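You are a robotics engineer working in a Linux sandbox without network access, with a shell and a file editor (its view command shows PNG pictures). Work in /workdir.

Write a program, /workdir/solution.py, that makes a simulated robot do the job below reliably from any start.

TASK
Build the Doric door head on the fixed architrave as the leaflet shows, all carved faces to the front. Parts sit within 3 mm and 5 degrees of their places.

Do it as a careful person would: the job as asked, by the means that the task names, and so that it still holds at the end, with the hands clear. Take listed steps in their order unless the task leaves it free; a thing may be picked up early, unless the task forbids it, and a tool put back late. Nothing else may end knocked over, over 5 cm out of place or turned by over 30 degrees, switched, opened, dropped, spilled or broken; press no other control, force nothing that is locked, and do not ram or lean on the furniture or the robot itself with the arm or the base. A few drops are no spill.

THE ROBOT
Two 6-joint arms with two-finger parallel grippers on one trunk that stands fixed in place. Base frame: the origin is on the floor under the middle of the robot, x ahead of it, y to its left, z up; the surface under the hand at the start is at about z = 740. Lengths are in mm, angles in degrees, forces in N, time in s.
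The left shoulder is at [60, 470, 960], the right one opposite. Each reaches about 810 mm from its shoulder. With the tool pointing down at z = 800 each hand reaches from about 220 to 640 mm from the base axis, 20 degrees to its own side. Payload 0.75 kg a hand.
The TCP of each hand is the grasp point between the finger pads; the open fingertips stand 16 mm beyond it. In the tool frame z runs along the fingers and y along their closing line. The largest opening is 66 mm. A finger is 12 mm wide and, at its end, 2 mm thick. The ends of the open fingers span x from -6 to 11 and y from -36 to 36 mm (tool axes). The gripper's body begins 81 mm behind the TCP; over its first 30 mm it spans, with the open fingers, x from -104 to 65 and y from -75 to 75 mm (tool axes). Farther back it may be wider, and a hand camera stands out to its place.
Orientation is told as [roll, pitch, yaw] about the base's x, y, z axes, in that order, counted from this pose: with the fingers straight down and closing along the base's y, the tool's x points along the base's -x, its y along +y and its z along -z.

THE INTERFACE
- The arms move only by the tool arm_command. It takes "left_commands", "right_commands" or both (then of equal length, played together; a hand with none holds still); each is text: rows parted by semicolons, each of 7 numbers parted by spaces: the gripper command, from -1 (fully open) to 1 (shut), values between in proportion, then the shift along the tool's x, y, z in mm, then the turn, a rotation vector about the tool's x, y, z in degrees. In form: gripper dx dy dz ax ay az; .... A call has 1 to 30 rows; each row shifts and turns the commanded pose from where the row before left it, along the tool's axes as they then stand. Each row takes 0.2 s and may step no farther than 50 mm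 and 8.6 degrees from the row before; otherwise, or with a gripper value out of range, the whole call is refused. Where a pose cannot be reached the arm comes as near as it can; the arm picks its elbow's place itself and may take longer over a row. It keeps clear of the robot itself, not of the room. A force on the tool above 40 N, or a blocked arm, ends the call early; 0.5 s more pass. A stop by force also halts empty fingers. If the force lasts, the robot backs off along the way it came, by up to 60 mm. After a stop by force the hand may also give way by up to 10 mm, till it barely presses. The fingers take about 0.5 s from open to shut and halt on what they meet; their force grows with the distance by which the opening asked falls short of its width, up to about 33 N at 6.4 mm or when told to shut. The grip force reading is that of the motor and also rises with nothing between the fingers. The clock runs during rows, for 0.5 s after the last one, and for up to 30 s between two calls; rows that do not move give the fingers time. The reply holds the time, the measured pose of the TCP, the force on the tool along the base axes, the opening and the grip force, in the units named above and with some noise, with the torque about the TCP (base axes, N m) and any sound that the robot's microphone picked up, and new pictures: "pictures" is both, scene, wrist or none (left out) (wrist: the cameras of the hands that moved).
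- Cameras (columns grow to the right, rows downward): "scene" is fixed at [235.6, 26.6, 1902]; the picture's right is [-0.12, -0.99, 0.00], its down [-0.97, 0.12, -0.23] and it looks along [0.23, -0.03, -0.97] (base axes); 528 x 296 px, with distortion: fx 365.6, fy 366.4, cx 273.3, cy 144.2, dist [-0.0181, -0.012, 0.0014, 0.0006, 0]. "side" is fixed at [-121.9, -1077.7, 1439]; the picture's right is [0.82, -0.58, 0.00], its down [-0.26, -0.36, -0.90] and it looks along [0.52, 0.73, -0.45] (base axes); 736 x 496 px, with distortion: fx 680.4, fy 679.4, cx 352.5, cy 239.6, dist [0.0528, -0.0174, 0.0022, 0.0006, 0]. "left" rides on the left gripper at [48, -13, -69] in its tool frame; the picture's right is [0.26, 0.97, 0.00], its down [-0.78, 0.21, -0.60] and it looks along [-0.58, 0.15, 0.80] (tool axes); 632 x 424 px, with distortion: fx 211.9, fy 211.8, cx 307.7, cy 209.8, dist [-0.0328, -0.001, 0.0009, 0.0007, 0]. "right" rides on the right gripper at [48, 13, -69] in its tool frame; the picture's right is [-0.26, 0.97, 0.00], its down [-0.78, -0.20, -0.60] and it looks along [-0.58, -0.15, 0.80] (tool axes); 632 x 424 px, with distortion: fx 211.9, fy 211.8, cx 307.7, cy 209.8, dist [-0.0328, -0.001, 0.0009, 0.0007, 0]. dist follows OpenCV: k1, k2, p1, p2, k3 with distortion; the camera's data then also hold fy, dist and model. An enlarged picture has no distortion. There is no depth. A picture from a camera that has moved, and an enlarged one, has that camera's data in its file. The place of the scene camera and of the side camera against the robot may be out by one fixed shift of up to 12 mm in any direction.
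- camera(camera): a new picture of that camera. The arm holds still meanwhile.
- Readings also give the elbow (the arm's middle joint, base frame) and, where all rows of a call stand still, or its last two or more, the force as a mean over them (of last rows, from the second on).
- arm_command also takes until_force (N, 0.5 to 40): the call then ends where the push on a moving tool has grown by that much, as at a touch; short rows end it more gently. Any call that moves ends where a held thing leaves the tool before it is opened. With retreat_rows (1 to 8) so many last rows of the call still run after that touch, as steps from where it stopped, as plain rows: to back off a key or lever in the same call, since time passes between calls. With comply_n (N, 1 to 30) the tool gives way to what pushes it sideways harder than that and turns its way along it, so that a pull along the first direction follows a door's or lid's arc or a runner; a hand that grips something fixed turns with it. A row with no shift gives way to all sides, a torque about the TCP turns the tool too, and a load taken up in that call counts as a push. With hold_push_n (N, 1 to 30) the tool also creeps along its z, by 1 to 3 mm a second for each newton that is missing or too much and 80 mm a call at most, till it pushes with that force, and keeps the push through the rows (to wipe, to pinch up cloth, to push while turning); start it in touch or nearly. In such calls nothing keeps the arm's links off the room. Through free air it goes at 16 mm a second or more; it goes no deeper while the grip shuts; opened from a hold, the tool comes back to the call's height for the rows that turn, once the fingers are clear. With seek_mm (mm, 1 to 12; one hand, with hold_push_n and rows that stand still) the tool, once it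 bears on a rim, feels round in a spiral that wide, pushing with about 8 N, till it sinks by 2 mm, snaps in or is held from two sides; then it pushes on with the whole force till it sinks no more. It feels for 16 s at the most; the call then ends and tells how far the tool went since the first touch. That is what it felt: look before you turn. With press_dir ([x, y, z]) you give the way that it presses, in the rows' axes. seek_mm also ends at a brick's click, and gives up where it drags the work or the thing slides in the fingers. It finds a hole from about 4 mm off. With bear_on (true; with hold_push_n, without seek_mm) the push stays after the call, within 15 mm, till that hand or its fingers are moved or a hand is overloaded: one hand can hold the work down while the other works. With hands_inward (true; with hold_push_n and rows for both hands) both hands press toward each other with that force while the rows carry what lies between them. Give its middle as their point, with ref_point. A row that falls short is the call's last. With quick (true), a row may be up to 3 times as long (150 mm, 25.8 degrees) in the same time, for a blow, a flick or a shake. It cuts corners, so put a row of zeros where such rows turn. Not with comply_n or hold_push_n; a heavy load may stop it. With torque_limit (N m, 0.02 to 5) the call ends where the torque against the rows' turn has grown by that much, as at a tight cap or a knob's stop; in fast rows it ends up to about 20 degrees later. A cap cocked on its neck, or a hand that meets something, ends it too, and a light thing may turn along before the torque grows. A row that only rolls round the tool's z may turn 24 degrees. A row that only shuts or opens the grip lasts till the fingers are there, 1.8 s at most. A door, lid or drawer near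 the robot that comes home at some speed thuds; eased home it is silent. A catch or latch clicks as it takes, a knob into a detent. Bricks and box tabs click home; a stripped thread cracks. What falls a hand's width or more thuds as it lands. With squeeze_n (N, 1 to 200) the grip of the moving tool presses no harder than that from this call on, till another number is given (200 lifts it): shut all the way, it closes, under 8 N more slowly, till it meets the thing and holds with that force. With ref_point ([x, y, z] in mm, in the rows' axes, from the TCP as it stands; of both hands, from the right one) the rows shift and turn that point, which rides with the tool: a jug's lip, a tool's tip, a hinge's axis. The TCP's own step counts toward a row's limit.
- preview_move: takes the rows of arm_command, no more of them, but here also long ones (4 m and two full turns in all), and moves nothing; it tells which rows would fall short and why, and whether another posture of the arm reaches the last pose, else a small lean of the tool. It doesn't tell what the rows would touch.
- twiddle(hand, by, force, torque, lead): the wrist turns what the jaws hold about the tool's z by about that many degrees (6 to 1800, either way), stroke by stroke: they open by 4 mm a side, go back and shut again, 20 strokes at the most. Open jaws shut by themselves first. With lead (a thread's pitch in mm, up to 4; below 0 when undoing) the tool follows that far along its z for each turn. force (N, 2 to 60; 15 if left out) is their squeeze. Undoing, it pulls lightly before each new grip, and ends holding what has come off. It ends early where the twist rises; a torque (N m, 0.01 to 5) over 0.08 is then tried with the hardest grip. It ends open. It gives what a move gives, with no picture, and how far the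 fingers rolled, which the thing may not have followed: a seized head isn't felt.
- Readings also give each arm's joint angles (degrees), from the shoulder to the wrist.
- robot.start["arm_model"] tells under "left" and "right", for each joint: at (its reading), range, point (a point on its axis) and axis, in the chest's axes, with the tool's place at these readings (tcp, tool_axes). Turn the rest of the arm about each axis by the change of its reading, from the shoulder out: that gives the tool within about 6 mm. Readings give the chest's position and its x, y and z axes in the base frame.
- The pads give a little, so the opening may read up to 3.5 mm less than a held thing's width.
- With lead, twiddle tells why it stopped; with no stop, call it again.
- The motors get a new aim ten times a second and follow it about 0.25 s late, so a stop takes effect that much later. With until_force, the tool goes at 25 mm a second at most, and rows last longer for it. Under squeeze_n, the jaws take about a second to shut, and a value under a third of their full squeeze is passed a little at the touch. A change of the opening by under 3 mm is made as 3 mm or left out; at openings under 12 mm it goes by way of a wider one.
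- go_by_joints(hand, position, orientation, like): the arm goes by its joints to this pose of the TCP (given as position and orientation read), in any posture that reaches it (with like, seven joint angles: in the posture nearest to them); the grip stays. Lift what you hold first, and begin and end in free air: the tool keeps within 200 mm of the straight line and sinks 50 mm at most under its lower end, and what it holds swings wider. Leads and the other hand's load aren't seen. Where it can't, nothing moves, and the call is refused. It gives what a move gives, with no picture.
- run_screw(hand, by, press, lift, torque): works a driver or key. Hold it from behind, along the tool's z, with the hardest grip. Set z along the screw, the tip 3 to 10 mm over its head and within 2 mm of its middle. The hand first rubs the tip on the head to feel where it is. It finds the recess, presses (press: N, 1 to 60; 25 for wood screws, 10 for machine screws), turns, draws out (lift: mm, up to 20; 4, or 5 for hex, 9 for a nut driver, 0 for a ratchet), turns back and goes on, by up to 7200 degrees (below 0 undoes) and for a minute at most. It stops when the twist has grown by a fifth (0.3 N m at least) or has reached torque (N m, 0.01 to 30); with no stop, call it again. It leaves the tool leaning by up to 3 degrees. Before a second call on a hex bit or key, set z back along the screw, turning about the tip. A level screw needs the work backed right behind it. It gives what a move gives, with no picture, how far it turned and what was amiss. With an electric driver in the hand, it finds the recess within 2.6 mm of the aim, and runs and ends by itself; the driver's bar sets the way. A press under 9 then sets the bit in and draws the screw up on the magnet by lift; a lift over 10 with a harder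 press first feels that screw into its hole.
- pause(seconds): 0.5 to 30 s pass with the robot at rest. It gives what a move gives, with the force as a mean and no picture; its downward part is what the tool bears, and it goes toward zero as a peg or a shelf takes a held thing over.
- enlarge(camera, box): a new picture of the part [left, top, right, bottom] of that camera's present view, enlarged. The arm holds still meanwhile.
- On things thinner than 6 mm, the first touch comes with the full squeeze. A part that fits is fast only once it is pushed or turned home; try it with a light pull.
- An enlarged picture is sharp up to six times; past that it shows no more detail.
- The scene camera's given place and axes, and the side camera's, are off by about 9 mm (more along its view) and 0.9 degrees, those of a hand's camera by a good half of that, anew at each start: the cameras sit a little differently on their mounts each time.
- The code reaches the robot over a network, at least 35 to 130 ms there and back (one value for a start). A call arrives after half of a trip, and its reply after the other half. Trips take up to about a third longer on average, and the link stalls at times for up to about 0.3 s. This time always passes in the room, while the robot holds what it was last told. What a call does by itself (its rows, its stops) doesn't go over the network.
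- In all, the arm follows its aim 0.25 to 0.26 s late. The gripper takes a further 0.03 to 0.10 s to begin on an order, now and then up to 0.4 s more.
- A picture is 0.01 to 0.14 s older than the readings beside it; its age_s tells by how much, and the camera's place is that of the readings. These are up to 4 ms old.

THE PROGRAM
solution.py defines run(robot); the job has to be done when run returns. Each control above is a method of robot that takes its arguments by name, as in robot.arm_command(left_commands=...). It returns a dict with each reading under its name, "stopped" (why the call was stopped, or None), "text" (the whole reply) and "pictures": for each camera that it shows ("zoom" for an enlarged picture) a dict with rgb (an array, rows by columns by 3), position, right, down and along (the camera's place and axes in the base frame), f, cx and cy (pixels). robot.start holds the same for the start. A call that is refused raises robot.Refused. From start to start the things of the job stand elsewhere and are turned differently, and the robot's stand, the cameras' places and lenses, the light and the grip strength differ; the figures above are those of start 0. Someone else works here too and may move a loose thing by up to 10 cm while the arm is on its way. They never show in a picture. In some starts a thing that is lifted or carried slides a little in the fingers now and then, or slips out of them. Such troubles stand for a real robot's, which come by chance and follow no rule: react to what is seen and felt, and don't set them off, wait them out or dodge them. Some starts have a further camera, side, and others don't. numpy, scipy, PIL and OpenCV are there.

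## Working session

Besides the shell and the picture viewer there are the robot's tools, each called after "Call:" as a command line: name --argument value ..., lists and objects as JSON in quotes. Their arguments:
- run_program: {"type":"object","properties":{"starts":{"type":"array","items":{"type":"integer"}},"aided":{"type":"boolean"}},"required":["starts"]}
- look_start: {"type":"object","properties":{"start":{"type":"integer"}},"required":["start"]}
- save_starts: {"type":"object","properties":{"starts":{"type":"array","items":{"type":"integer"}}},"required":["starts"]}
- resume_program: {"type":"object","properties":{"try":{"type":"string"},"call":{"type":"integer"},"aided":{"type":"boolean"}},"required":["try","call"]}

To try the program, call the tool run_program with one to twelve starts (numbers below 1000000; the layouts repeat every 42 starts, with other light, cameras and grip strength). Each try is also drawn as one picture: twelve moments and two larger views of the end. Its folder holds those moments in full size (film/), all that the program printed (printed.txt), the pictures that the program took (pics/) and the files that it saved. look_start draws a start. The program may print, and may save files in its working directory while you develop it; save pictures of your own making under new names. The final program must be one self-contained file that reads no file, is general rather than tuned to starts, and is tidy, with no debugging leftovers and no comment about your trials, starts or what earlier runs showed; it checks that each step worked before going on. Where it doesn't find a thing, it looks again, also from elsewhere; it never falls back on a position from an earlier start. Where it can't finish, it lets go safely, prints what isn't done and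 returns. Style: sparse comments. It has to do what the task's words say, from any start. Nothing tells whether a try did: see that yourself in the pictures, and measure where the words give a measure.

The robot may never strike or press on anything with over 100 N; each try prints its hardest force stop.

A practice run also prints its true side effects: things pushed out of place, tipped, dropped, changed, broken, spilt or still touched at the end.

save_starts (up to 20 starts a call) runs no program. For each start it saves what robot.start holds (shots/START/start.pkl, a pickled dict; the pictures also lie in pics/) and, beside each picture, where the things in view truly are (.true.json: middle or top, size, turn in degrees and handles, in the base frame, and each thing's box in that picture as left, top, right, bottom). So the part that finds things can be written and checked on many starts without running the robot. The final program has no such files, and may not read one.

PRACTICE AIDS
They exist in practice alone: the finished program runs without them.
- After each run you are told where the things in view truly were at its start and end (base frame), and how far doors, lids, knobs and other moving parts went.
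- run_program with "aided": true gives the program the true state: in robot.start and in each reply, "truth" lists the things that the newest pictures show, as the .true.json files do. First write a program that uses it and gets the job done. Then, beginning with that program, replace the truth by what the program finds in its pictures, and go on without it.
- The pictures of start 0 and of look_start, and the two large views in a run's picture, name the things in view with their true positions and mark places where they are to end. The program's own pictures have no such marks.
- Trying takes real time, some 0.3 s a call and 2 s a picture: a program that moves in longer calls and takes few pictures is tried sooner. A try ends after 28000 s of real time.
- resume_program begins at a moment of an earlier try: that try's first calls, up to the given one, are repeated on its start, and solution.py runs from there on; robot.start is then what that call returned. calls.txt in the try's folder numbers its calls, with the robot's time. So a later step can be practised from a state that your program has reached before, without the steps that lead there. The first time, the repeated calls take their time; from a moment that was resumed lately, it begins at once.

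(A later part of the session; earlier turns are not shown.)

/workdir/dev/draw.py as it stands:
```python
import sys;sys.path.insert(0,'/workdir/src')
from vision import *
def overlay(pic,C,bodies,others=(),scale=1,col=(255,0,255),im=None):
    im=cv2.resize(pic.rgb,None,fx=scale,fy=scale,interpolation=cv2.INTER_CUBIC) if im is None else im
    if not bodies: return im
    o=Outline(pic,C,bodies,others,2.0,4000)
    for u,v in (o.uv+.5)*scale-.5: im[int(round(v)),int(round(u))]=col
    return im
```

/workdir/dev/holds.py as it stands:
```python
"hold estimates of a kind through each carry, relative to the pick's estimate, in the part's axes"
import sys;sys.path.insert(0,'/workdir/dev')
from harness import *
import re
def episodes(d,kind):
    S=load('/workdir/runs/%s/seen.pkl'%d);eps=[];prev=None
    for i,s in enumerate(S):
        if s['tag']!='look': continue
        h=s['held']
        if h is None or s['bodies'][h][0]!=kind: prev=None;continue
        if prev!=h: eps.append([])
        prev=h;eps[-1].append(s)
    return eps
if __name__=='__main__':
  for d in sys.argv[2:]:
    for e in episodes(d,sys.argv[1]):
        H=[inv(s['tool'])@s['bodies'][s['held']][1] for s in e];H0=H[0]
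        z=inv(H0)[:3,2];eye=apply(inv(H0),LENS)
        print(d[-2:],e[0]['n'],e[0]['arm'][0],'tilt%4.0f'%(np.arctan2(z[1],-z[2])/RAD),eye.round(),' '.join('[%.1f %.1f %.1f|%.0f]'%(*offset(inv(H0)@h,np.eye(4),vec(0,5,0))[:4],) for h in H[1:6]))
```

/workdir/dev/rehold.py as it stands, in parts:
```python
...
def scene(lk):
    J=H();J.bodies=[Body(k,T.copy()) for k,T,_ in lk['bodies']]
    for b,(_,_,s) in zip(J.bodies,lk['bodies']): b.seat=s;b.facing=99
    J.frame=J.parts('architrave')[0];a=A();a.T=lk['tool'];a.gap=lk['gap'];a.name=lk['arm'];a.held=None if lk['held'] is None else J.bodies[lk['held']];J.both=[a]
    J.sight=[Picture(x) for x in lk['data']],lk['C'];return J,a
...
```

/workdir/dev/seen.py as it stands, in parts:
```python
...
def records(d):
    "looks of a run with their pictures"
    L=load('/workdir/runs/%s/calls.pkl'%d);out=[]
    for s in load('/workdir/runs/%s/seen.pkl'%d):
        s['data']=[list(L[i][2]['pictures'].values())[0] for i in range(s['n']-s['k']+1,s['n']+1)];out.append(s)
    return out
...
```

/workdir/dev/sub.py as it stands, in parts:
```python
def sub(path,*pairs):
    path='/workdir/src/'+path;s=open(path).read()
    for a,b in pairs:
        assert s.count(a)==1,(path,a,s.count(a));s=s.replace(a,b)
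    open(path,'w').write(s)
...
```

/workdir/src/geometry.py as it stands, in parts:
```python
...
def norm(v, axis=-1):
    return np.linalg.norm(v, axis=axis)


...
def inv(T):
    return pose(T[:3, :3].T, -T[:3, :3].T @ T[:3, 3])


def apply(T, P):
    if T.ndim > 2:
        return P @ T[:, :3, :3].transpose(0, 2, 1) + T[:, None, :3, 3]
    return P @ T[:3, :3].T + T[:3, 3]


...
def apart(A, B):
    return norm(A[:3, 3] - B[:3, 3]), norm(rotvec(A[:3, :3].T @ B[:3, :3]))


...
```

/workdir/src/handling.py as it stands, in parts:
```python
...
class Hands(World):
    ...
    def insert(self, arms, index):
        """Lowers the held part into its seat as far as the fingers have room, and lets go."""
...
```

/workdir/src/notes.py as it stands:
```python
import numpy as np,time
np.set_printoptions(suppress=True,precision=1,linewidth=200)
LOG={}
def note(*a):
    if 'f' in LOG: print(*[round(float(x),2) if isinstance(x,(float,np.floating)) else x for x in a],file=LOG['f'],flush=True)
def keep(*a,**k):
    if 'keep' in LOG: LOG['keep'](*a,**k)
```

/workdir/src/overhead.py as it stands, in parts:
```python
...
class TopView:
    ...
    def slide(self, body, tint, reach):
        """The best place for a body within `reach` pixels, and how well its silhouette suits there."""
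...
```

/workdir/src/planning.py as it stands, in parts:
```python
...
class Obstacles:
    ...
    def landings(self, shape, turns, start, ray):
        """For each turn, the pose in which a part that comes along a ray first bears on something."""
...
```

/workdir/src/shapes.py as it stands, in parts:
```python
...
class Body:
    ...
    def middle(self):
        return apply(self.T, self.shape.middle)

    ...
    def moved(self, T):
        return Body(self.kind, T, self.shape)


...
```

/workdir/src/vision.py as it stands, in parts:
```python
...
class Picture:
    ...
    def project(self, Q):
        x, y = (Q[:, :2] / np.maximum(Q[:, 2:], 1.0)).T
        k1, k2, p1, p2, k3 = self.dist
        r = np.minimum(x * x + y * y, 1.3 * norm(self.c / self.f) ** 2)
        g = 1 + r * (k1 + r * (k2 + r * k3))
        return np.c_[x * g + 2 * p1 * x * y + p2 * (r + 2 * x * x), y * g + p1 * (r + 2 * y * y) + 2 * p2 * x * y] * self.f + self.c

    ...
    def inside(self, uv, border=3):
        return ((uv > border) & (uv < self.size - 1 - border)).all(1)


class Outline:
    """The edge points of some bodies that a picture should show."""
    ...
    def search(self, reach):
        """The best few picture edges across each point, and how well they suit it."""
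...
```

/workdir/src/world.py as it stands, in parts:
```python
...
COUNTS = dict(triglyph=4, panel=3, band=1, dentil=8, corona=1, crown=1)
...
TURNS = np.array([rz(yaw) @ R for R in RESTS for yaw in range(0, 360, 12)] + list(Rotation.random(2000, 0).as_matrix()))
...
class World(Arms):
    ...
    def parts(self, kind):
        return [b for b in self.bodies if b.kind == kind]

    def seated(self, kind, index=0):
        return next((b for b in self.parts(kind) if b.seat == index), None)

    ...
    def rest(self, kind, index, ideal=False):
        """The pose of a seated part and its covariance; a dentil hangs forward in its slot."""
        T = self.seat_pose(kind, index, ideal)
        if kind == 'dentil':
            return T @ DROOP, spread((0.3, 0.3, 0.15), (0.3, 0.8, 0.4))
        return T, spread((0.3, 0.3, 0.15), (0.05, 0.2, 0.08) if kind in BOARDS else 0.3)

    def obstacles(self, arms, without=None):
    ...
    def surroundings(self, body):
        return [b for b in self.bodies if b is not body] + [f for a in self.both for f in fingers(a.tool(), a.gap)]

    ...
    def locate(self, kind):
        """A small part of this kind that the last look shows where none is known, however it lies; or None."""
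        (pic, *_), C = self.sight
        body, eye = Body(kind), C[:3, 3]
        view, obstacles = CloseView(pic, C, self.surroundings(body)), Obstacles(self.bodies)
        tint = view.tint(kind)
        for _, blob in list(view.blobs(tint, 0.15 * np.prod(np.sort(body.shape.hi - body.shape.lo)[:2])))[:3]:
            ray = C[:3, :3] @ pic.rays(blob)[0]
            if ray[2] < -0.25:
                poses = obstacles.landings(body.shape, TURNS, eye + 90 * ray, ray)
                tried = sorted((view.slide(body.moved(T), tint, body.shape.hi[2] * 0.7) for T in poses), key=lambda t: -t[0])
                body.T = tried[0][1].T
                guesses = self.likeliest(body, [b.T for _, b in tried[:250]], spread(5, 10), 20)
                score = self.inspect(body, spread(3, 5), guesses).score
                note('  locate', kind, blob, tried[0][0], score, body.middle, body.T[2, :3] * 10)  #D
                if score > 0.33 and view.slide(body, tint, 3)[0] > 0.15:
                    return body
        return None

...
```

```bash
cd /workdir; cat src/job.py; cat dev/harness.py; cat dev/drv.sh dev/build.py
```

```text
from handling import *
from scipy.optimize import linear_sum_assignment


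# ---------------------------------------------------------------- the job

class Job(Hands):
    REGRASP, PATIENCE = 7.0, 24

    def costs_at(self, body, T, obstacles, lift=40, grasps=None, taking=False):
        return np.array([(grasps or GRASPS[body.kind]).costs(arm, body.moved(T), obstacles, lift, taking=taking) for arm in self.both])

    def start_costs(self, body):
        return self.costs_at(body, body.T, self.obstacles(self.both, body), taking=True)

    def seat_costs(self, body, index):
        seat, obstacles = self.seat_pose(body.kind, index), self.obstacles(self.both, body)
        costs = [self.costs_at(body, raised(seat, stop), obstacles, ENTRY[body.kind] + 12 - stop) + stop / (25 if stop > 6 else 3)
                 for stop in STOPS.get(body.kind, (0,))]
        return np.min(costs, 0) + GRASPS[body.kind].blindness(body.shape)

    def stands(self, body, rests, obstacles):
        """Poses in which a part could be put down on a free spot of the table."""
        for R, x, y, yaw in product(rests, (275, 350, 430), (-260, -130, 0, 130, 260), range(0, 360, 30)):
            T = laid(body.shape, rz(yaw) @ R, vec(x, y, TABLE_Z))
            if obstacles.clearance(apply(T, body.shape.P[::40])) > 22:
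                yield T

    def stages(self, body, obstacles):
        """Free places for a board in front of the work and in line with it."""
        for x, y in product(range(255, 440, 15), range(-90, 91, 45)):
            T = laid(body.shape, self.frame.T[:3, :3], vec(x, self.frame.T[1, 3] + y, TABLE_Z))
            if obstacles.clearance(apply(T, body.shape.P[::20])) > 10:
                yield T

    def detour(self, body, start, finish):
        """The cheapest first grasp and stand from which the part can be seated after one or two regrasps."""
        obstacles = self.obstacles(self.both, body)
        poses, costs = [], []
        for rests in (RESTS[:1], RESTS[1:]):
            more = list(self.stands(body, rests, obstacles))
            poses, costs = poses + more, costs + [self.costs_at(body, T, obstacles) for T in more]
            table, onward = np.array(costs), finish
            for _ in range(2):
                by_stand = table + (table + onward).min((1, 2), keepdims=True) + self.REGRASP
                onward = by_stand.min(0)
                if np.isfinite((start + onward).min()):
                    side, g = np.unravel_index((start + onward).argmin(), start.shape)
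                    return (start + onward).min(), side, g, poses[by_stand[:, side, g].argmin()]
        return np.inf, None, None, None

    def advance(self, kind):
        """Seats one more part of a kind, or brings it nearer to that."""
        loose = [b for b in self.parts(kind) if b.seat is None]
        loose = [b for b in loose if b.perched] or loose
        seats = [i for i in range(COUNTS[kind]) if not self.seated(kind, i)]
        starts, ends = [self.start_costs(b) for b in loose], [self.seat_costs(loose[0], i) for i in seats]
        direct = np.array([[(start + end).min() for end in ends] for start in starts])
        staged = np.add.outer(*([min(c.min(), 50) for c in costs] for costs in (starts, ends))) + self.REGRASP + 5
        best = np.minimum(direct, staged)
        i, j = min(zip(*linear_sum_assignment(best)), key=lambda p: best[p] - ends[p[1]].min())
        body, stand = loose[i], None
        side, g = np.unravel_index((starts[i] + ends[j]).argmin(), ends[j].shape)
        if direct[i, j] > staged[i, j] - 3:
            cost, *choice = self.detour(body, starts[i], ends[j])
            if cost < direct[i, j]:
                side, g, stand = choice
            elif np.isinf(direct[i, j]):
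                raise Setback('no grasp is found for a %s' % kind)
        note('PLAN', kind, seats[j], direct[i, j], staged[i, j], starts[i][side, g], ends[j][side, g], stand is not None)  #D
        self.move(body, GRASPS[kind], {self.both[side]: g}, stand, seats[j])

    def make_room(self):
        """Moves a dentil off that would be hard to take beside the growing work; False if there is none."""
        built = [Body(k, self.seat_pose(k, i, True)) for k in ('band', 'dentil') for i in range(COUNTS[k])]
        later = Obstacles([self.frame] + built)
        for body in self.parts('dentil'):
            if body.seat is None and self.costs_at(body, body.T, later, taking=True).min() > 4:
                obstacles, start = self.obstacles(self.both, body).plus(built), self.start_costs(body)
                plans = [(start + self.costs_at(body, T, obstacles) + sum(apart(T, body.T)) / 50, T)
                         for T in self.stands(body, [max(RESTS, key=lambda R: R[2] @ body.T[2, :3])], obstacles) if T[0, 3] > 330]
                costs, stand = min(plans, key=lambda p: p[0].min(), default=(start + np.inf, None))
                if np.isfinite(costs.min()):
                    side, g = np.unravel_index(costs.argmin(), costs.shape)
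                    self.move(body, GRASPS['dentil'], {self.both[side]: g}, stand)
                    return True
        return False

    def advance_board(self, kind):
        """Seats a board with both hands, or lays it down with one where both can take it."""
        body, ends = self.parts(kind)[0], BOARDS[kind]
        obstacles, seat = self.obstacles(self.both, body), self.seat_pose(kind)
        finish = self.costs_at(body, seat, obstacles, ENTRY[kind] + 16, ends)
        costs = finish + self.costs_at(body, body.T, obstacles, 40, ends)
        note('PLAN', kind, costs.min(1), finish.min(1))  #D
        if (costs.min(1) < finish.min(1) + 8).all():
            return self.move(body, ends, dict(zip(self.both, costs.argmin(1))), seat=0)
        start, plans = self.costs_at(body, body.T, obstacles), []
        for T in self.stages(body, obstacles):
            one = start + self.costs_at(body, T, obstacles)
            two = (finish + self.costs_at(body, T, obstacles, 40, ends)).min(1).sum()
            tight = 30 / obstacles.clearance(apply(T, body.shape.P[::20])) + abs(T[1, 3] - seat[1, 3]) / 100
            plans.append((one.min() + two + tight, *np.unravel_index(one.argmin(), one.shape), T))
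        cost, side, g, stand = min(plans, key=lambda p: p[0], default=(np.inf, 0, 0, 0))
        if np.isinf(cost):
            raise Setback('no grasp is found for the %s' % kind)
        self.move(body, GRASPS[kind], {self.both[side]: g}, stand)

    def move(self, body, grasps, chosen, stand=None, seat=None):
        arms = list(chosen)
        try:
            if not self.pick(body, grasps, chosen):
                return
            self.check_holds(arms)
            if stand is not None:
                return self.put_down(arms, stand)
            self.carry(arms, raised(self.seat_pose(body.kind, seat), ENTRY[body.kind] + 13))
            self.insert(arms, seat)
        except Setback:
            for g in chosen.values():
                grasps.distrust(g)
            raise

    def set_aside(self, arms):
        """Puts what the hands hold down on a free spot."""
        body = arms[0].held
        self.lift_clear(arms)
        obstacles, grasps = self.obstacles(arms), [held_as(arm) for arm in arms]
        stands = list(self.stands(body, [max(RESTS, key=lambda R: R[2] @ body.T[2, :3])], obstacles))
        if body.kind in BOARDS:
            stands += list(self.stages(body, obstacles))
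        for drop in (0, 8, 20):
            costs = [sum(g.costs(arm, body.moved(raised(T, drop)), obstacles, 30, 0)[0] for arm, g in zip(arms, grasps))
                     + apart(T, body.T)[1] / 30 + apart(T, body.T)[0] / 200 for T in stands]
            if np.isfinite(costs).any():
                return self.put_down(arms, stands[np.argmin(costs)])
        raise Setback('there is no place for the %s' % body.kind)

    def clear_hands(self):
        for arm in self.both:
            if arm.held and arm.gap < 12:
                body, arm.held = arm.held, None
                if not any(other.held for other in self.both):
                    self.bodies.remove(body)
                self.withdraw(arm)
        holders = [arm for arm in self.both if arm.held]
        if holders:
            self.set_aside(holders)
        for arm in self.both:
            if not arm.parked:
                self.withdraw(arm)
        for arm in self.both:
            if not arm.parked:
                self.park(arm)

    def audit(self, kind):
        """Looks over the seated parts of a kind from the front before they are covered."""
        for arm in self.both:
            parts = [b for b in self.parts(kind) if arm.side * (b.middle[1] - self.frame.T[1, 3] - 5) > 0]
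            middles = np.array([b.middle for b in parts])
            self.watch(arm, middles.mean(0))
            self.look(arm, np.vstack([middles + (0, s * 50, s * 50) for s in (-1, 1)]))
            for b in [b for b in parts if self.miss(b, b.seat) > 1 + 0.12 * self.reseated[kind, b.seat]]:
                self.confirm(b, b.seat, {arm: np.zeros(3)})
        self.audited.add(kind)

    def look_over(self, spot, rank=0, skip=None):
        """Looks down at a spot with the nearer hand or else the other; False if neither has a view."""
        for arm in sorted(self.both, key=lambda arm: -arm.side * spot[1]):
            views = self.views(arm, spot, 50)
            if views:
                self.travel(arm, views[7 * rank % len(views)])
                self.look(arm, skip=skip)
                return True
        return False

    def examine(self, body):
        """Takes a close look at a part that has come to lie somewhere new, for it may lean on something."""
        body.doubtful, flat = False, body.T
        if not self.look_over(body.middle, skip=body) or self.inspect(body, LYING).score > 0.4:
            return
        if body.kind in BOARDS:
            leans = [laid(body.shape, flat[:3, :3] @ ry(a) @ rx(b), np.r_[body.middle[:2], TABLE_Z])
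                     for a, b in product(range(-24, 25, 2), range(-40, 41, 10))]
            self.inspect(body, spread(4, 3), self.likeliest(body, leans, spread(6, 5)))
        else:
            self.bodies.remove(body)
            self.bodies.append(self.locate(body.kind) or body)

    def search(self, kind):
        """Looks for a missing part with the hands' cameras: along the work first, then over the table."""
        top = max(apply(b.T, b.shape.corners)[:, 2].max() for b in self.bodies if b is self.frame or b.seat is not None)
        spots = [apply(self.frame.T, vec(x, y, z)) for y, z in ((0, top - TABLE_Z), (-50, 20)) for x in (-120, 120)]
        spots += [vec(x, y, TABLE_Z) for x, y in ((280, -150), (280, 150), *product((420, 680), (-380, 380)))]
        self.searches += 1
        for spot in spots if kind not in BOARDS else ():
            body = self.look_over(spot, self.searches - 1) and self.locate(kind)
            if body:
                return self.bodies.append(body)
        raise Setback('a %s is missing' % kind)

    def undone(self):
        return {kind: n - sum(b.seat is not None for b in self.parts(kind)) for kind, n in COUNTS.items()}

    def step(self):
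        """Does the next thing that is to be done."""
        kind = next(k for k, n in self.undone().items() if n)
        covered = dict(band='panel', corona='dentil').get(kind)
        if covered and covered not in self.audited:
            return self.audit(covered)
        if not self.all_in_place():
            raise Setback('a part has been moved')
        if len(self.parts(kind)) < COUNTS[kind]:
            return self.search(kind)
        for body in self.bodies:
            if body.doubtful:
                return self.examine(body)
        if kind in BOARDS:
            self.advance_board(kind)
        elif kind == 'dentil' or not self.make_room():
            self.advance(kind)

    def prepare(self):
        for arm in self.both:
            self.park(arm)
        if not self.frame:
            self.first_survey()
        for arm in self.both:
            if not arm.calibrated:
                self.calibrate(arm)

    def work(self):
        """Goes on until all is seated, or until many steps in a row have seated nothing."""
        fewest, idle, trouble = sum(COUNTS.values()), 0, False
        while fewest and idle < self.PATIENCE:
            try:
                if not all(arm.calibrated for arm in self.both):
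                    self.prepare()
                elif trouble:
                    self.clear_hands()
                    self.survey()
                trouble = False
                keep('state', self)  #D
                self.step()
            except (Setback, ValueError, self.robot.Refused) as setback:
                keep('setback', setback)  #D
                print('Setback:', setback)
                trouble = True
            left = sum(self.undone().values())
            fewest, idle = min(left, fewest), idle + 1 if left >= fewest else 0

    def finish(self):
        """Takes the hands clear and tells what is left to do."""
        for _ in range(3):
            try:
                self.clear_hands()
                break
            except (Setback, ValueError, self.robot.Refused) as setback:
                print('Setback:', setback)
        left = ', '.join('%d x %s' % (n, kind) for kind, n in self.undone().items() if n)
        print('Not seated: ' + left if left else 'The door head is built.')


def run(robot):
    job = Job(robot)
    job.work()
    job.finish()
import sys,os,time,traceback;sys.path.insert(0,'/workdir/dev')
from spy import *
import notes
from job import *
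from draw import overlay
class Stop(Exception): pass
def start(robot,spy=True,base=0,until=None,limit=99):
    r=Spy(robot) if spy else robot;notes.LOG['f']=open('log.txt','w');n=[0];f=open('seen.pkl','wb')
    def keep(tag,pics,C=None,bodies=None,extra=None):
        if tag=='state':
            save(pics,r,base)
            if until and until(pics): raise Stop
            return
        if tag=='setback':
            note('SETBACK',r.n+base,str(pics).replace('a move was stopped: stopped ','')[:110]);n[0]+=1
            if not isinstance(pics,Setback): note(traceback.format_exc())
            if n[0]>=limit: raise Stop
            return
        if tag=='survey': cv2.imwrite('survey%d.jpg'%r.n,overlay(pics,C,bodies)[...,::-1]);return
        d=dict(tag=tag,n=r.n,k=len(pics),C=C,bodies=[(b.kind,b.T.copy(),b.seat) for b in bodies])
        if tag=='look': d.update(arm=extra.name,tool=extra.tool(),gap=extra.gap,q=extra.q,x=extra.x,held=bodies.index(extra.held) if extra.held else None);notes.note('   #',r.n)
        pickle.dump(d,f);f.flush()
    notes.LOG['keep']=keep
    return r
def save(J,r,base=0):
    J.robot=None;s=J.__dict__.pop('sight',None);pickle.dump(J,open('state%d.pkl'%(r.n+base),'wb'));J.robot=r;J.sight=s;note('SAVED',r.n+base,'t',r.t,'real',r.real,'cpu',time.process_time())
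def restore(path,r):
    J=pickle.load(open(path,'rb'));J.robot=r
    for b in J.bodies: b.shape=SHAPES[b.kind]
    for k,v in Job(r if 'arm_model' in r.start else R0).__dict__.items(): J.__dict__.setdefault(k,v)
    for a in J.both: a.calibrated=True
    return J
class R0: start=pickle.load(open('/workdir/shots/0/start.pkl','rb'))
def drive(robot,state=None,limit=14,until=None,before=None):
    base=int(state.split('state')[-1][:-4]) if state else 0;r=start(robot,True,base,until,limit)
    J=restore('/workdir/runs/'+state,r) if state else Job(r)
    try:
        if before: before(J)
        J.work();J.finish();note('DONE',J.undone())
    except Stop: note('DONE stopped')
    except Exception: note(traceback.format_exc())
    save(J,r,base)
#!/bin/bash
# writes a dev driver; argument: extra arguments of drive
printf "import sys;sys.path.insert(0,'/workdir/dev')\nfrom harness import *\ndef run(robot): drive(robot$1)\n" > /workdir/solution.py
import re
out,imports=[],[]
for m in 'geometry shapes vision arms overhead planning world handling job'.split():
    lines=[]
    for l in open('/workdir/src/%s.py'%m).read().split('\n'):
        if l.endswith('#D') or re.match(r'from \w+ import \*',l): continue
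        if m!='geometry' and re.match(r'(from|import) ',l): imports.append(l);continue
        lines.append(l)
    out.append('\n'.join(lines).strip('\n'))
s='\n\n\n'.join(out)+'\n'
s=s.replace('from scipy.spatial import','\n'.join(imports+['from scipy.spatial import']),1)
s=open('/workdir/src/header.txt').read()+s
open('/workdir/solution.py','w').write(s);compile(s,'solution.py','exec');print(s.count('\n'),'lines')
assert 'note(' not in s.replace('denote','') and 'keep(' not in s
```

```bash
cd /workdir; cat dev/surveys.py dev/rehold.py dev/replay.py dev/b.sh dev/seen.py dev/spy.py; time python dev/surveys.py 022_start9 022_start10 022_start7
```

```text
import sys;sys.path.insert(0,'/workdir/dev')
from harness import *
import io
for d in sys.argv[1:]:
    r=Replay('/workdir/runs/%s/calls.pkl'%d);J=Job(r);r.seek('camera');f=notes.LOG['f']=io.StringIO();t=time.time()
    J.first_survey();print(d,round(time.time()-t,1),{k:len(J.parts(k)) for k in COUNTS},[l.strip() for l in f.getvalue().split('\n') if 'facing c' in l or 'refit c' in l],[(k,round(rotvec(J.parts(k)[0].T[:3,:3])[2],1)) for k in('architrave','band','corona','crown')])
    pickle.dump([(b.kind,b.T) for b in J.bodies],open('/workdir/runs/%s/bodies.pkl'%d,'wb'))
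"runs check_hold anew on recorded looks"
import sys;sys.path.insert(0,'/workdir/dev')
from seen import *
from holds import episodes
class A:
    def tool(s): return s.T
class H(Job):
    def __init__(s): s.reseated=Counter()
    def look(s,*a,**k): pass
def scene(lk):
    J=H();J.bodies=[Body(k,T.copy()) for k,T,_ in lk['bodies']]
    for b,(_,_,s) in zip(J.bodies,lk['bodies']): b.seat=s;b.facing=99
    J.frame=J.parts('architrave')[0];a=A();a.T=lk['tool'];a.gap=lk['gap'];a.name=lk['arm'];a.held=None if lk['held'] is None else J.bodies[lk['held']];J.both=[a]
    J.sight=[Picture(x) for x in lk['data']],lk['C'];return J,a
if __name__=='__main__':
  for d in sys.argv[2:]:
    R={s['n']:s for s in records(d) if s['tag']=='look'}
    for e in episodes(d,sys.argv[1]):
        H0=hold=inv(e[0]['tool'])@e[0]['bodies'][e[0]['held']][1];out=[];z=inv(H0)[:3,2]
        for s in e[:6]:
            J,a=scene(R[s['n']]);a.hold=hold;a.held.T=a.T@hold;sc=[];old=J.inspect
            J.inspect=lambda *x,**k:(sc.append(old(*x,**k)),sc[-1])[1]
            ok=J.check_hold(a);hold=a.hold
            out.append('[%.1f %.1f %.1f|%.0f]'%(*offset(inv(H0)@hold,np.eye(4),vec(0,5,0))[:4],)+'/'.join('%.0f'%(100*v.score) for v in sc))
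        print(d[-2:],e[0]['n'],e[0]['arm'][0],'%3.0f'%(np.arctan2(z[1],-z[2])/RAD),' '.join(out))
import sys;sys.path.insert(0,'/workdir/dev')
from harness import *
import glob
def replay(d,call,verbose=False,cache={}):
    "job restored at the last state before a call, with a robot that replays"
    n=max(k for k in (int(p.split('state')[-1][:-4]) for p in glob.glob('/workdir/runs/%s/state*.pkl'%d)) if k<call)
    if d not in cache: cache.clear();cache[d]=Replay('/workdir/runs/%s/calls.pkl'%d)
    r=cache[d];r.n=n
    if verbose: notes.LOG['f']=sys.stdout
    return restore('/workdir/runs/%s/state%d.pkl'%(d,n),r),r
#!/bin/bash
bash /workdir/dev/brief.sh "$@" | sed -E 's/s{3,}/S/g; s/f{3,}/F/g; s/ t[0-9]+ / /; s/-0\. /0 /g; s/ 0\. / 0 /g' | cut -c1-230
import sys;sys.path.insert(0,'/workdir/dev')
from harness import *
from show import show
def records(d):
    "looks of a run with their pictures"
    L=load('/workdir/runs/%s/calls.pkl'%d);out=[]
    for s in load('/workdir/runs/%s/seen.pkl'%d):
        s['data']=[list(L[i][2]['pictures'].values())[0] for i in range(s['n']-s['k']+1,s['n']+1)];out.append(s)
    return out
def picture(d,calls,scale=1,cols=3,draw=True,which=-1):
    R=records(d);ims=[];lab=[]
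    for n in calls:
        rs=[s for s in R if s['n']==n]
        if not rs: continue
        lk=rs[0];B=[Body(k,T) for k,T,_ in lk['bodies']];p=Picture(lk['data'][which]);oth=fingers(lk['tool'],lk['gap'])
        im=overlay(p,lk['C'],B if draw else [],oth,scale,(0,255,255))
        if len(rs)>1 and draw: im=overlay(p,lk['C'],[Body(k,T) for k,T,_ in rs[-1]['bodies']],oth,scale,(255,0,255),im)
        ims.append(im);lab.append(n)
    show(ims,cols=cols,labels=lab)
if __name__=='__main__': picture(sys.argv[1],eval(sys.argv[2]),*map(eval,sys.argv[3:]))
import sys,pickle,time;sys.path.insert(0,'/workdir/src');sys.path.insert(0,'/workdir/dev')
import numpy as np
np.set_printoptions(suppress=True,precision=2,linewidth=200)
class Spy:
    "records every call and reply"
    def __init__(s,robot,name='calls.pkl'):
        s.r=robot;s.start=robot.start;s.Refused=robot.Refused;s.f=open(name,'wb');s.n=0;s.t=0;s.real=0;pickle.dump(('start',{},robot.start),s.f)
    def __getattr__(s,k):
        def call(**a):
            t=time.time();r=getattr(s.r,k)(**a);s.real+=time.time()-t;s.n+=1;s.t=r.get('t',s.t);s.last=r;pickle.dump((k,a,r),s.f);s.f.flush();return r
        return call
def load(path):
    f=open(path,'rb');out=[]
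    while True:
        try: out.append(pickle.load(f))
        except (EOFError,pickle.UnpicklingError): return out
class Replay:
    class Refused(Exception): pass
    def __init__(s,path): s.L=load(path);s.start=s.L[0][2];s.n=0;s.t=0;s.real=0
    def seek(s,k):
        while s.L[s.n+1][0]!=k: s.n+=1
    def __getattr__(s,k):
        def call(**a):
            s.n+=1;assert s.L[s.n][0]==k,(s.n,k,s.L[s.n][0]);return s.L[s.n][2]
        return call
022_start9 13.2 {'triglyph': 4, 'panel': 3, 'band': 1, 'dentil': 8, 'corona': 1, 'crown': 1} ['facing corona 159.83 150.98 12.85', 'refit corona 0.78 274 [ 0.1  0.   0.  -0.  -0.   0. ]', 'facing crown [0.7785585522651672, 0.9483478963375092]'] [('architrave', np.float64(-90.8)), ('band', np.float64(-4.0)), ('corona', np.float64(0.4)), ('crown', np.float64(-1.3))]
022_start10 14.8 {'triglyph': 4, 'panel': 3, 'band': 1, 'dentil': 8, 'corona': 1, 'crown': 1} ['facing corona 172.66 162.91 13.74', 'refit corona 0.84 270 [-0. -0. -0. -0.  0. -0.]', 'facing crown [0.9481146186590195, 0.7690470665693283]'] [('architrave', np.float64(-90.3)), ('band', np.float64(-5.2)), ('corona', np.float64(-4.2)), ('crown', np.float64(8.2))]
022_start7 15.3 {'triglyph': 4, 'panel': 3, 'band': 1, 'dentil': 8, 'corona': 1, 'crown': 1} ['facing corona 132.08 124.61 11.47', 'refit corona 0.56 370 [ 0.1 -0.   0.   0.   0.   0. ]', 'facing crown [0.9591829031705856, 0.8731740713119507]'] [('architrave', np.float64(-90.1)), ('band', np.float64(-4.2)), ('corona', np.float64(1.2)), ('crown', np.float64(-3.6))]
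real	0m45.164s
user	0m47.774s
sys	0m0.822s
```

```bash
cd /workdir; sed -i "s/    for b in J.bodies: b.shape=SHAPES\[b.kind\]/    for b in J.bodies: b.shape=SHAPES[b.kind];b.__dict__.setdefault('doubtful',False)/" dev/harness.py
cat > dev/loctest.py <<'E'
import sys;sys.path.insert(0,'/workdir/dev')
from rehold import *
import io
d=sys.argv[1];R=[s for s in records(d) if s['tag']=='look' and s['held'] is None]
rng=np.random.default_rng(int(sys.argv[2]) if len(sys.argv)>2 else 0)
for lk in [R[i] for i in rng.permutation(len(R))[:14]]:
    J,a=scene(lk);pic=J.sight[0][0];C=J.sight[1];J.sight=[pic],C
    cand=[]
    for b in J.bodies:
        if b.seat is None and b.kind in('dentil','triglyph','panel'):
            Q=apply(inv(C),b.middle[None])
            if Q[0,2]>60 and norm(Q[0])<300 and pic.inside(pic.project(Q),30)[0] and len(Outline(pic,C,[b],J.surroundings(b)).who)>20: cand.append(b)
    f=notes.LOG['f']=io.StringIO();t=time.time()
    k=rng.choice(['dentil','triglyph','panel']);r=J.locate(k)
    print(lk['n'],'none',k,'FALSE' if r else 'ok',round(time.time()-t,1),[l[8:60] for l in f.getvalue().split('\n') if 'locate' in l])
    if cand:
        b=cand[rng.integers(len(cand))];J.bodies.remove(b);f=notes.LOG['f']=io.StringIO();t=time.time();r=J.locate(b.kind)
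        print('    ',b.kind,int(norm(b.middle-C[:3,3])),r and np.round([norm(r.middle-b.middle),apart(r.T,b.T)[1]],1),round(time.time()-t,1),[l[8:100] for l in f.getvalue().split('\n') if 'locate' in l])
E
time python dev/loctest.py 022_start9
```

```text
150 none dentil ok 0.1 []
     triglyph 137 [0.2 0.4] 5.2 [' triglyph [316. 162.] 0.96 0.5 [ 399.3 -483.4  760.4] [ 0.1 10.   0. ]']
695 none panel ok 0.2 []
     dentil 167 [1.2 5.9] 3.1 [' dentil [328.  98.] 0.8 0.37 [565.8 -64.7 888. ] [-0.2  0.6 10. ]']
185 none dentil ok 0.2 []
     triglyph 138 [1.  0.2] 5.1 [' triglyph [322.  84.] 0.82 0.53 [ 275.8 -129.7  779. ] [ 0. -0. 10.]']
43 none dentil ok 0.2 []
     dentil 242 [1.1 3.6] 2.1 [' dentil [354. 214.] 0.71 0.39 [397.8 -89.5 751.9] [ 0.1 -0.3 10. ]']
447 none triglyph ok 0.2 []
     dentil 115 [17.4 98.2] 3.5 [' dentil [322. 132.] 0.26 0.39 [ 547.5 -211.9  894.2] [-9.6 -2.4 -1.4]']
451 none triglyph ok 0.2 []
     dentil 127 [1.2 1.1] 2.6 [' dentil [310. 144.] 0.8 0.54 [489.5 211.6 750.4] [-0.  0. 10.]']
619 none panel ok 4.9 [' panel [326. 100.] 0.18 0.21 [693.4 -59.4 900.6] [ 9']
     dentil 165 None 0.1 []
30 none triglyph ok 0.2 []
     dentil 271 [1.  3.1] 2.4 [' dentil [302. 110.] 0.6 0.54 [536.   57.8 750.5] [ 0.   0.5 10. ]']
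422 none panel ok 0.2 []
     dentil 282 None 3.4 [' dentil [258.  78.] -0.04 0.17 [562.4 157.4 901.1] [ 4.2  6.4 -6.4]']
613 none panel FALSE 5.8 [' panel [304. 134.] 0.17 0.36 [553.5 -76.8 904.4] [-0']
     dentil 113 None 0.2 []
279 none dentil ok 3.4 [' dentil [312. 104.] 0.36 0.3 [589.6 -31.9 891.8] [-5']
     panel 105 None 7.3 [' panel [270.  24.] 0.23 0.25 [590.2 -28.1 851.9] [ 9.9 -1.3 -0.4]']
47 none panel ok 0.2 []
     triglyph 293 [0.9 0.1] 4.3 [' triglyph [ 60. 208.] 0.63 0.37 [ 372.7 -308.1  778.7] [ 0.  0. 10.]']
116 none triglyph ok 0.2 []
     triglyph 132 [0.3 0.1] 5.3 [' triglyph [298.  92.] 0.88 0.45 [590.2 -97.9 836.9] [ 0.  0. 10.]']
25 none triglyph ok 0.2 []
     dentil 275 [  6.2 125.6] 2.4 [' dentil [316. 104.] 0.49 0.4 [530.   58.8 753. ] [ -0.7 -10.   -0.4]']
real	1m4.609s
user	1m9.344s
sys	0m0.246s
```

```bash
cd /workdir; for d in runs/020_* runs/021_* runs/022_*; do echo "== $d"; grep -E "SETBACK|DONE|MOVED" $d/log.txt | cut -c1-140 | head -12; done; cat runs/023_start13/printed.txt; cat dev/brief.sh
```

```text
== runs/020_start0
SETBACK 97 a move was stopped: stopped in row 6 (right hand): the held thing left the tool; the commanded pose is now the measured one
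SETBACK 124 there is no way for the right hand
SETBACK 623 the dentil is not seen in its seat
SETBACK 721 there is no way for the left hand
SETBACK 781 a dentil is missing
SETBACK 801 a dentil is missing
SETBACK 818 a dentil is missing
SETBACK 835 a dentil is missing
SETBACK 852 a dentil is missing
SETBACK 869 a dentil is missing
== runs/020_start2
SETBACK 282 there is no way for the left hand
SETBACK 520 there is no way for the right hand
SETBACK 574 there is no way for the right hand
SETBACK 575 there is no way for the right hand
SETBACK 576 there is no way for the right hand
SETBACK 577 there is no way for the right hand
SETBACK 681 there is no way for the right hand
SETBACK 698 there is no way for the right hand
SETBACK 768 a move was stopped: stopped in row 6 (left hand): the held thing left the tool; the commanded pose is now the measured one
SETBACK 883 the corona does not go in
== runs/020_start3
SETBACK 304 a move was stopped: stopped in row 4 (left hand): the force on the tool passed its limit at 40 N (the readings are from after th
SETBACK 307 a move was stopped: stopped in row 4 (left hand): the force on the tool passed its limit at 40 N (the readings are from after th
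SETBACK 603 there is no way for the left hand
SETBACK 624 the dentil is not where it was
SETBACK 821 the corona is not seated
SETBACK 894 a move was stopped: stopped in row 3 (left hand): the arm was blocked; the commanded pose is now the measured one
SETBACK 895 there is no place for the corona
SETBACK 896 there is no place for the corona
SETBACK 897 there is no place for the corona
SETBACK 898 there is no place for the corona
== runs/020_start4
SETBACK 289 a move was stopped: stopped in row 5 (left hand): the force on the tool passed its limit at 40 N (the readings are from after th
SETBACK 292 a move was stopped: stopped in row 4 (left hand): the force on the tool passed its limit at 40 N (the readings are from after th
SETBACK 606 there is no way for the left hand
SETBACK 666 there is no way for the left hand
SETBACK 757 the dentil does not go in
SETBACK 896 the corona is not seated
SETBACK 1003 the corona does not go in
SETBACK 1004 there is no place for the corona
SETBACK 1005 there is no place for the corona
SETBACK 1006 there is no place for the corona
== runs/020_start5
SETBACK 493 the dentil is not seen in its seat
SETBACK 616 the dentil is not seen in its seat
SETBACK 638 there is no way for the left hand
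SETBACK 683 the dentil is not seen in the hand
SETBACK 730 the dentil is not seen in the hand
SETBACK 739 the dentil did not stay where it was put
SETBACK 819 the dentil does not go in
SETBACK 870 the dentil cannot be seated as it is held
SETBACK 871 there is no place for the dentil
SETBACK 872 there is no place for the dentil
== runs/020_start6
SETBACK 303 a move was stopped: stopped in row 5 (left hand): the force on the tool passed its limit at 40 N (the readings are from after th
SETBACK 306 a move was stopped: stopped in row 4 (left hand): the force on the tool passed its limit at 40 N (the readings are from after th
SETBACK 620 the dentil is not seen in its seat
SETBACK 639 the dentil is not where it was
SETBACK 658 the dentil is not where it was
SETBACK 677 the dentil is not where it was
SETBACK 696 the dentil is not where it was
SETBACK 715 the dentil is not where it was
SETBACK 734 the dentil is not where it was
SETBACK 753 the dentil is not where it was
== runs/021_start4
== runs/022_start10
SETBACK 752 the crown is not seated
DONE {'triglyph': 0, 'panel': 0, 'band': 0, 'dentil': 0, 'corona': 0, 'crown': 0}
== runs/022_start11
SETBACK 453 the dentil is not where it was
SETBACK 505 the dentil cannot be seated as it is held
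SETBACK 676 the dentil is not seated
SETBACK 804 in row 22 (left hand): the held thing left the tool; the commanded pose is now the measured one
SETBACK 883 the crown is not seated
DONE {'triglyph': 0, 'panel': 0, 'band': 0, 'dentil': 0, 'corona': 0, 'crown': 0}
== runs/022_start12
SETBACK 587 the dentil is not seated
DONE {'triglyph': 0, 'panel': 0, 'band': 0, 'dentil': 0, 'corona': 0, 'crown': 0}
== runs/022_start7
SETBACK 262 the panel is not seen in its seat
SETBACK 293 the panel cannot be seated as it is held
SETBACK 332 the panel cannot be seated as it is held
SETBACK 392 no grasp is found for a panel
SETBACK 412 no grasp is found for a panel
SETBACK 429 no grasp is found for a panel
SETBACK 446 no grasp is found for a panel
SETBACK 463 no grasp is found for a panel
SETBACK 480 no grasp is found for a panel
SETBACK 497 no grasp is found for a panel
SETBACK 514 no grasp is found for a panel
SETBACK 531 no grasp is found for a panel
== runs/022_start8
SETBACK 123 in row 8 (left hand): the held thing left the tool; the commanded pose is now the measured one
SETBACK 318 in row 3 (left hand): the force on the tool passed its limit at 40 N (the readings are from after the stop); t
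DONE {'triglyph': 0, 'panel': 0, 'band': 0, 'dentil': 0, 'corona': 0, 'crown': 0}
== runs/022_start9
SETBACK 52 the triglyph is not where it was
SETBACK 124 in row 4 (right hand): the held thing left the tool; the commanded pose is now the measured one
SETBACK 619 the dentil is not seen in its seat
SETBACK 696 no grasp is found for a dentil
SETBACK 714 no grasp is found for a dentil
SETBACK 729 no grasp is found for a dentil
SETBACK 744 no grasp is found for a dentil
SETBACK 759 no grasp is found for a dentil
SETBACK 774 no grasp is found for a dentil
SETBACK 789 no grasp is found for a dentil
SETBACK 804 no grasp is found for a dentil
SETBACK 819 no grasp is found for a dentil
Setback: the triglyph is not where it was
Setback: the dentil cannot be seated as it is held
Setback: the crown is not seated
The door head is built.
#!/bin/bash
# one line per move
python - "$@" <<'P'
import sys,re
for d in sys.argv[1:]:
    print('==',d);cur=''
    for l in open('/workdir/runs/%s/log.txt'%d):
        w=l.split()
        if not w: continue
        if w[0]=='SAVED': print(cur) if cur else 0;cur='%s t%d'%(w[1],float(w[3]))
        elif w[0]=='PICK': m=re.findall(r"\('(.)', np.int64\((\d+)\), np.float64\(([\d.]+)\)",l);cur+=' '+w[1]+' '+','.join('%s%s/%d'%(a,b,float(c)) for a,b,c in m)
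        elif w[0]=='PUT': cur+=' PUT'
        elif w[0]=='INSERT': cur+=' INS%s/%d '%(w[2],float(w[3]))
        elif w[0] in('settle','feel','rub','down'): cur+=w[0][0] if 'INS' in cur else ''
        elif w[0]=='MISS': cur+=' [%s%s %s %s]'%(w[1][0],w[2],w[3],re.sub(r'\s+',' ',l[l.index('[')+1:l.index(']')].strip()))
        elif w[0] in('SETBACK','MOVED','DONE','Traceback','NOTE') or 'Error' in w[0]: cur+='\n     !! '+l.strip()[:170]
        elif w[0]=='found' and cur: cur+='\n     '+l.strip()
    print(cur)
P
```

```bash
cd /workdir; cat dev/sub.py; python - <<'E'
import sys;sys.path.insert(0,'/workdir/dev')
from sub import *
sub('world',"""                poses = obstacles.landings(body.shape, TURNS, eye + 90 * ray, ray)
""","""                seats = [self.rest(kind, i)[0] for i in range(COUNTS[kind]) if not self.seated(kind, i)]
                poses = [T for T in seats if norm(np.cross(body.moved(T).middle - eye, ray)) < 25]
                poses += obstacles.landings(body.shape, TURNS, eye + 90 * ray, ray)
""")
sub('world',"view.slide(body, tint, 3)[0] > 0.15","view.slide(body, tint, 3)[0] > 0.27")
sub('job',"""            if body:
                return self.bodies.append(body)
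""","""            if body:
                self.searches = 0
                return self.bodies.append(body)
""")
sub('job',"""        if len(self.parts(kind)) < COUNTS[kind]:
            return self.search(kind)
""","""        for other, count in COUNTS.items():
            needed = other == kind and all(b.seat is not None for b in self.parts(kind))
            if len(self.parts(other)) < count and (needed or not self.searches):
                return self.search(other)
""")
E
python dev/loctest.py 022_start9 | grep -A1 -E "^(447|613|619)"; bash dev/drv.sh; sed -i "s/        elif w\[0\]=='MISS'.*/        elif w[0]=='MISS': cur+=' [%s%s %s %s|%s]'%(w[1][0],w[2],w[3],l.split(']')[1].split()[0],re.sub(r'\\\\s+',' ',l[l.rindex('[')+1:l.rindex(']')].strip()))/" dev/brief.sh; grep MISS dev/brief.sh
```

```text
def sub(path,*pairs):
    path='/workdir/src/'+path;s=open(path).read()
    for a,b in pairs:
        assert s.count(a)==1,(path,a,s.count(a));s=s.replace(a,b)
    open(path,'w').write(s)
def between(path,a,b,new):
    path='/workdir/src/'+path;s=open(path).read();i=s.index(a);j=s.index(b,i) if b else len(s)
    open(path,'w').write(s[:i]+new+s[j:])
447 none triglyph ok 0.2 []
     dentil 115 [17.4 98.2] 3.3 [' dentil [322. 132.] 0.26 0.39 [ 547.5 -211.9  894.2] [-9.6 -2.4 -1.4]']
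--
619 none panel ok 4.8 [' panel [326. 100.] 0.18 0.21 [693.4 -59.4 900.6] [ 9']
     dentil 165 None 0.2 []
--
613 none panel FALSE 5.8 [' panel [304. 134.] 0.17 0.36 [553.5 -76.8 904.4] [-0']
     dentil 113 None 0.2 []
        elif w[0]=='MISS': cur+=' [%s%s %s %s|%s]'%(w[1][0],w[2],w[3],l.split(']')[1].split()[0],re.sub(r'\s+',' ',l[l.rindex('[')+1:l.rindex(']')].strip()))Traceback (most recent call last):
  File "<stdin>", line 3, in <module>
  File "/workdir/dev/sub.py", line 2, in sub
    path='/workdir/src/'+path;s=open(path).read()
                                ~~~~^^^^^^
FileNotFoundError: [Errno 2] No such file or directory: '/workdir/src/world'
```

```bash
cd /workdir; python - <<'E'
import sys;sys.path.insert(0,'/workdir/dev')
from sub import *
sub('world.py',("""                poses = obstacles.landings(body.shape, TURNS, eye + 90 * ray, ray)
""","""                seats = [self.rest(kind, i)[0] for i in range(COUNTS[kind]) if not self.seated(kind, i)]
                poses = [T for T in seats if norm(np.cross(body.moved(T).middle - eye, ray)) < 25]
                poses += obstacles.landings(body.shape, TURNS, eye + 90 * ray, ray)
"""),("view.slide(body, tint, 3)[0] > 0.15","view.slide(body, tint, 3)[0] > 0.27"))
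sub('job.py',("""            if body:
                return self.bodies.append(body)
""","""            if body:
                self.searches = 0
                return self.bodies.append(body)
"""),("""        if len(self.parts(kind)) < COUNTS[kind]:
            return self.search(kind)
""","""        for other, count in COUNTS.items():
            needed = other == kind and all(b.seat is not None for b in self.parts(kind))
            if len(self.parts(other)) < count and (needed or not self.searches):
                return self.search(other)
"""))
E
python dev/loctest.py 022_start9 | grep -A1 -E "^(447|613|619)"; bash dev/drv.sh; cat solution.py
```

```text
447 none triglyph ok 0.2 []
     dentil 115 None 3.3 [' dentil [322. 132.] 0.26 0.39 [ 547.5 -211.9  894.2] [-9.6 -2.4 -1.4]']
--
619 none panel ok 4.6 [' panel [326. 100.] 0.18 0.21 [693.4 -59.4 900.6] [ 9']
     dentil 165 None 0.1 []
--
613 none panel ok 5.7 [' panel [304. 134.] 0.17 0.36 [553.5 -76.8 904.4] [-0']
     dentil 113 None 0.2 []
import sys;sys.path.insert(0,'/workdir/dev')
from harness import *
def run(robot): drive(robot)
```

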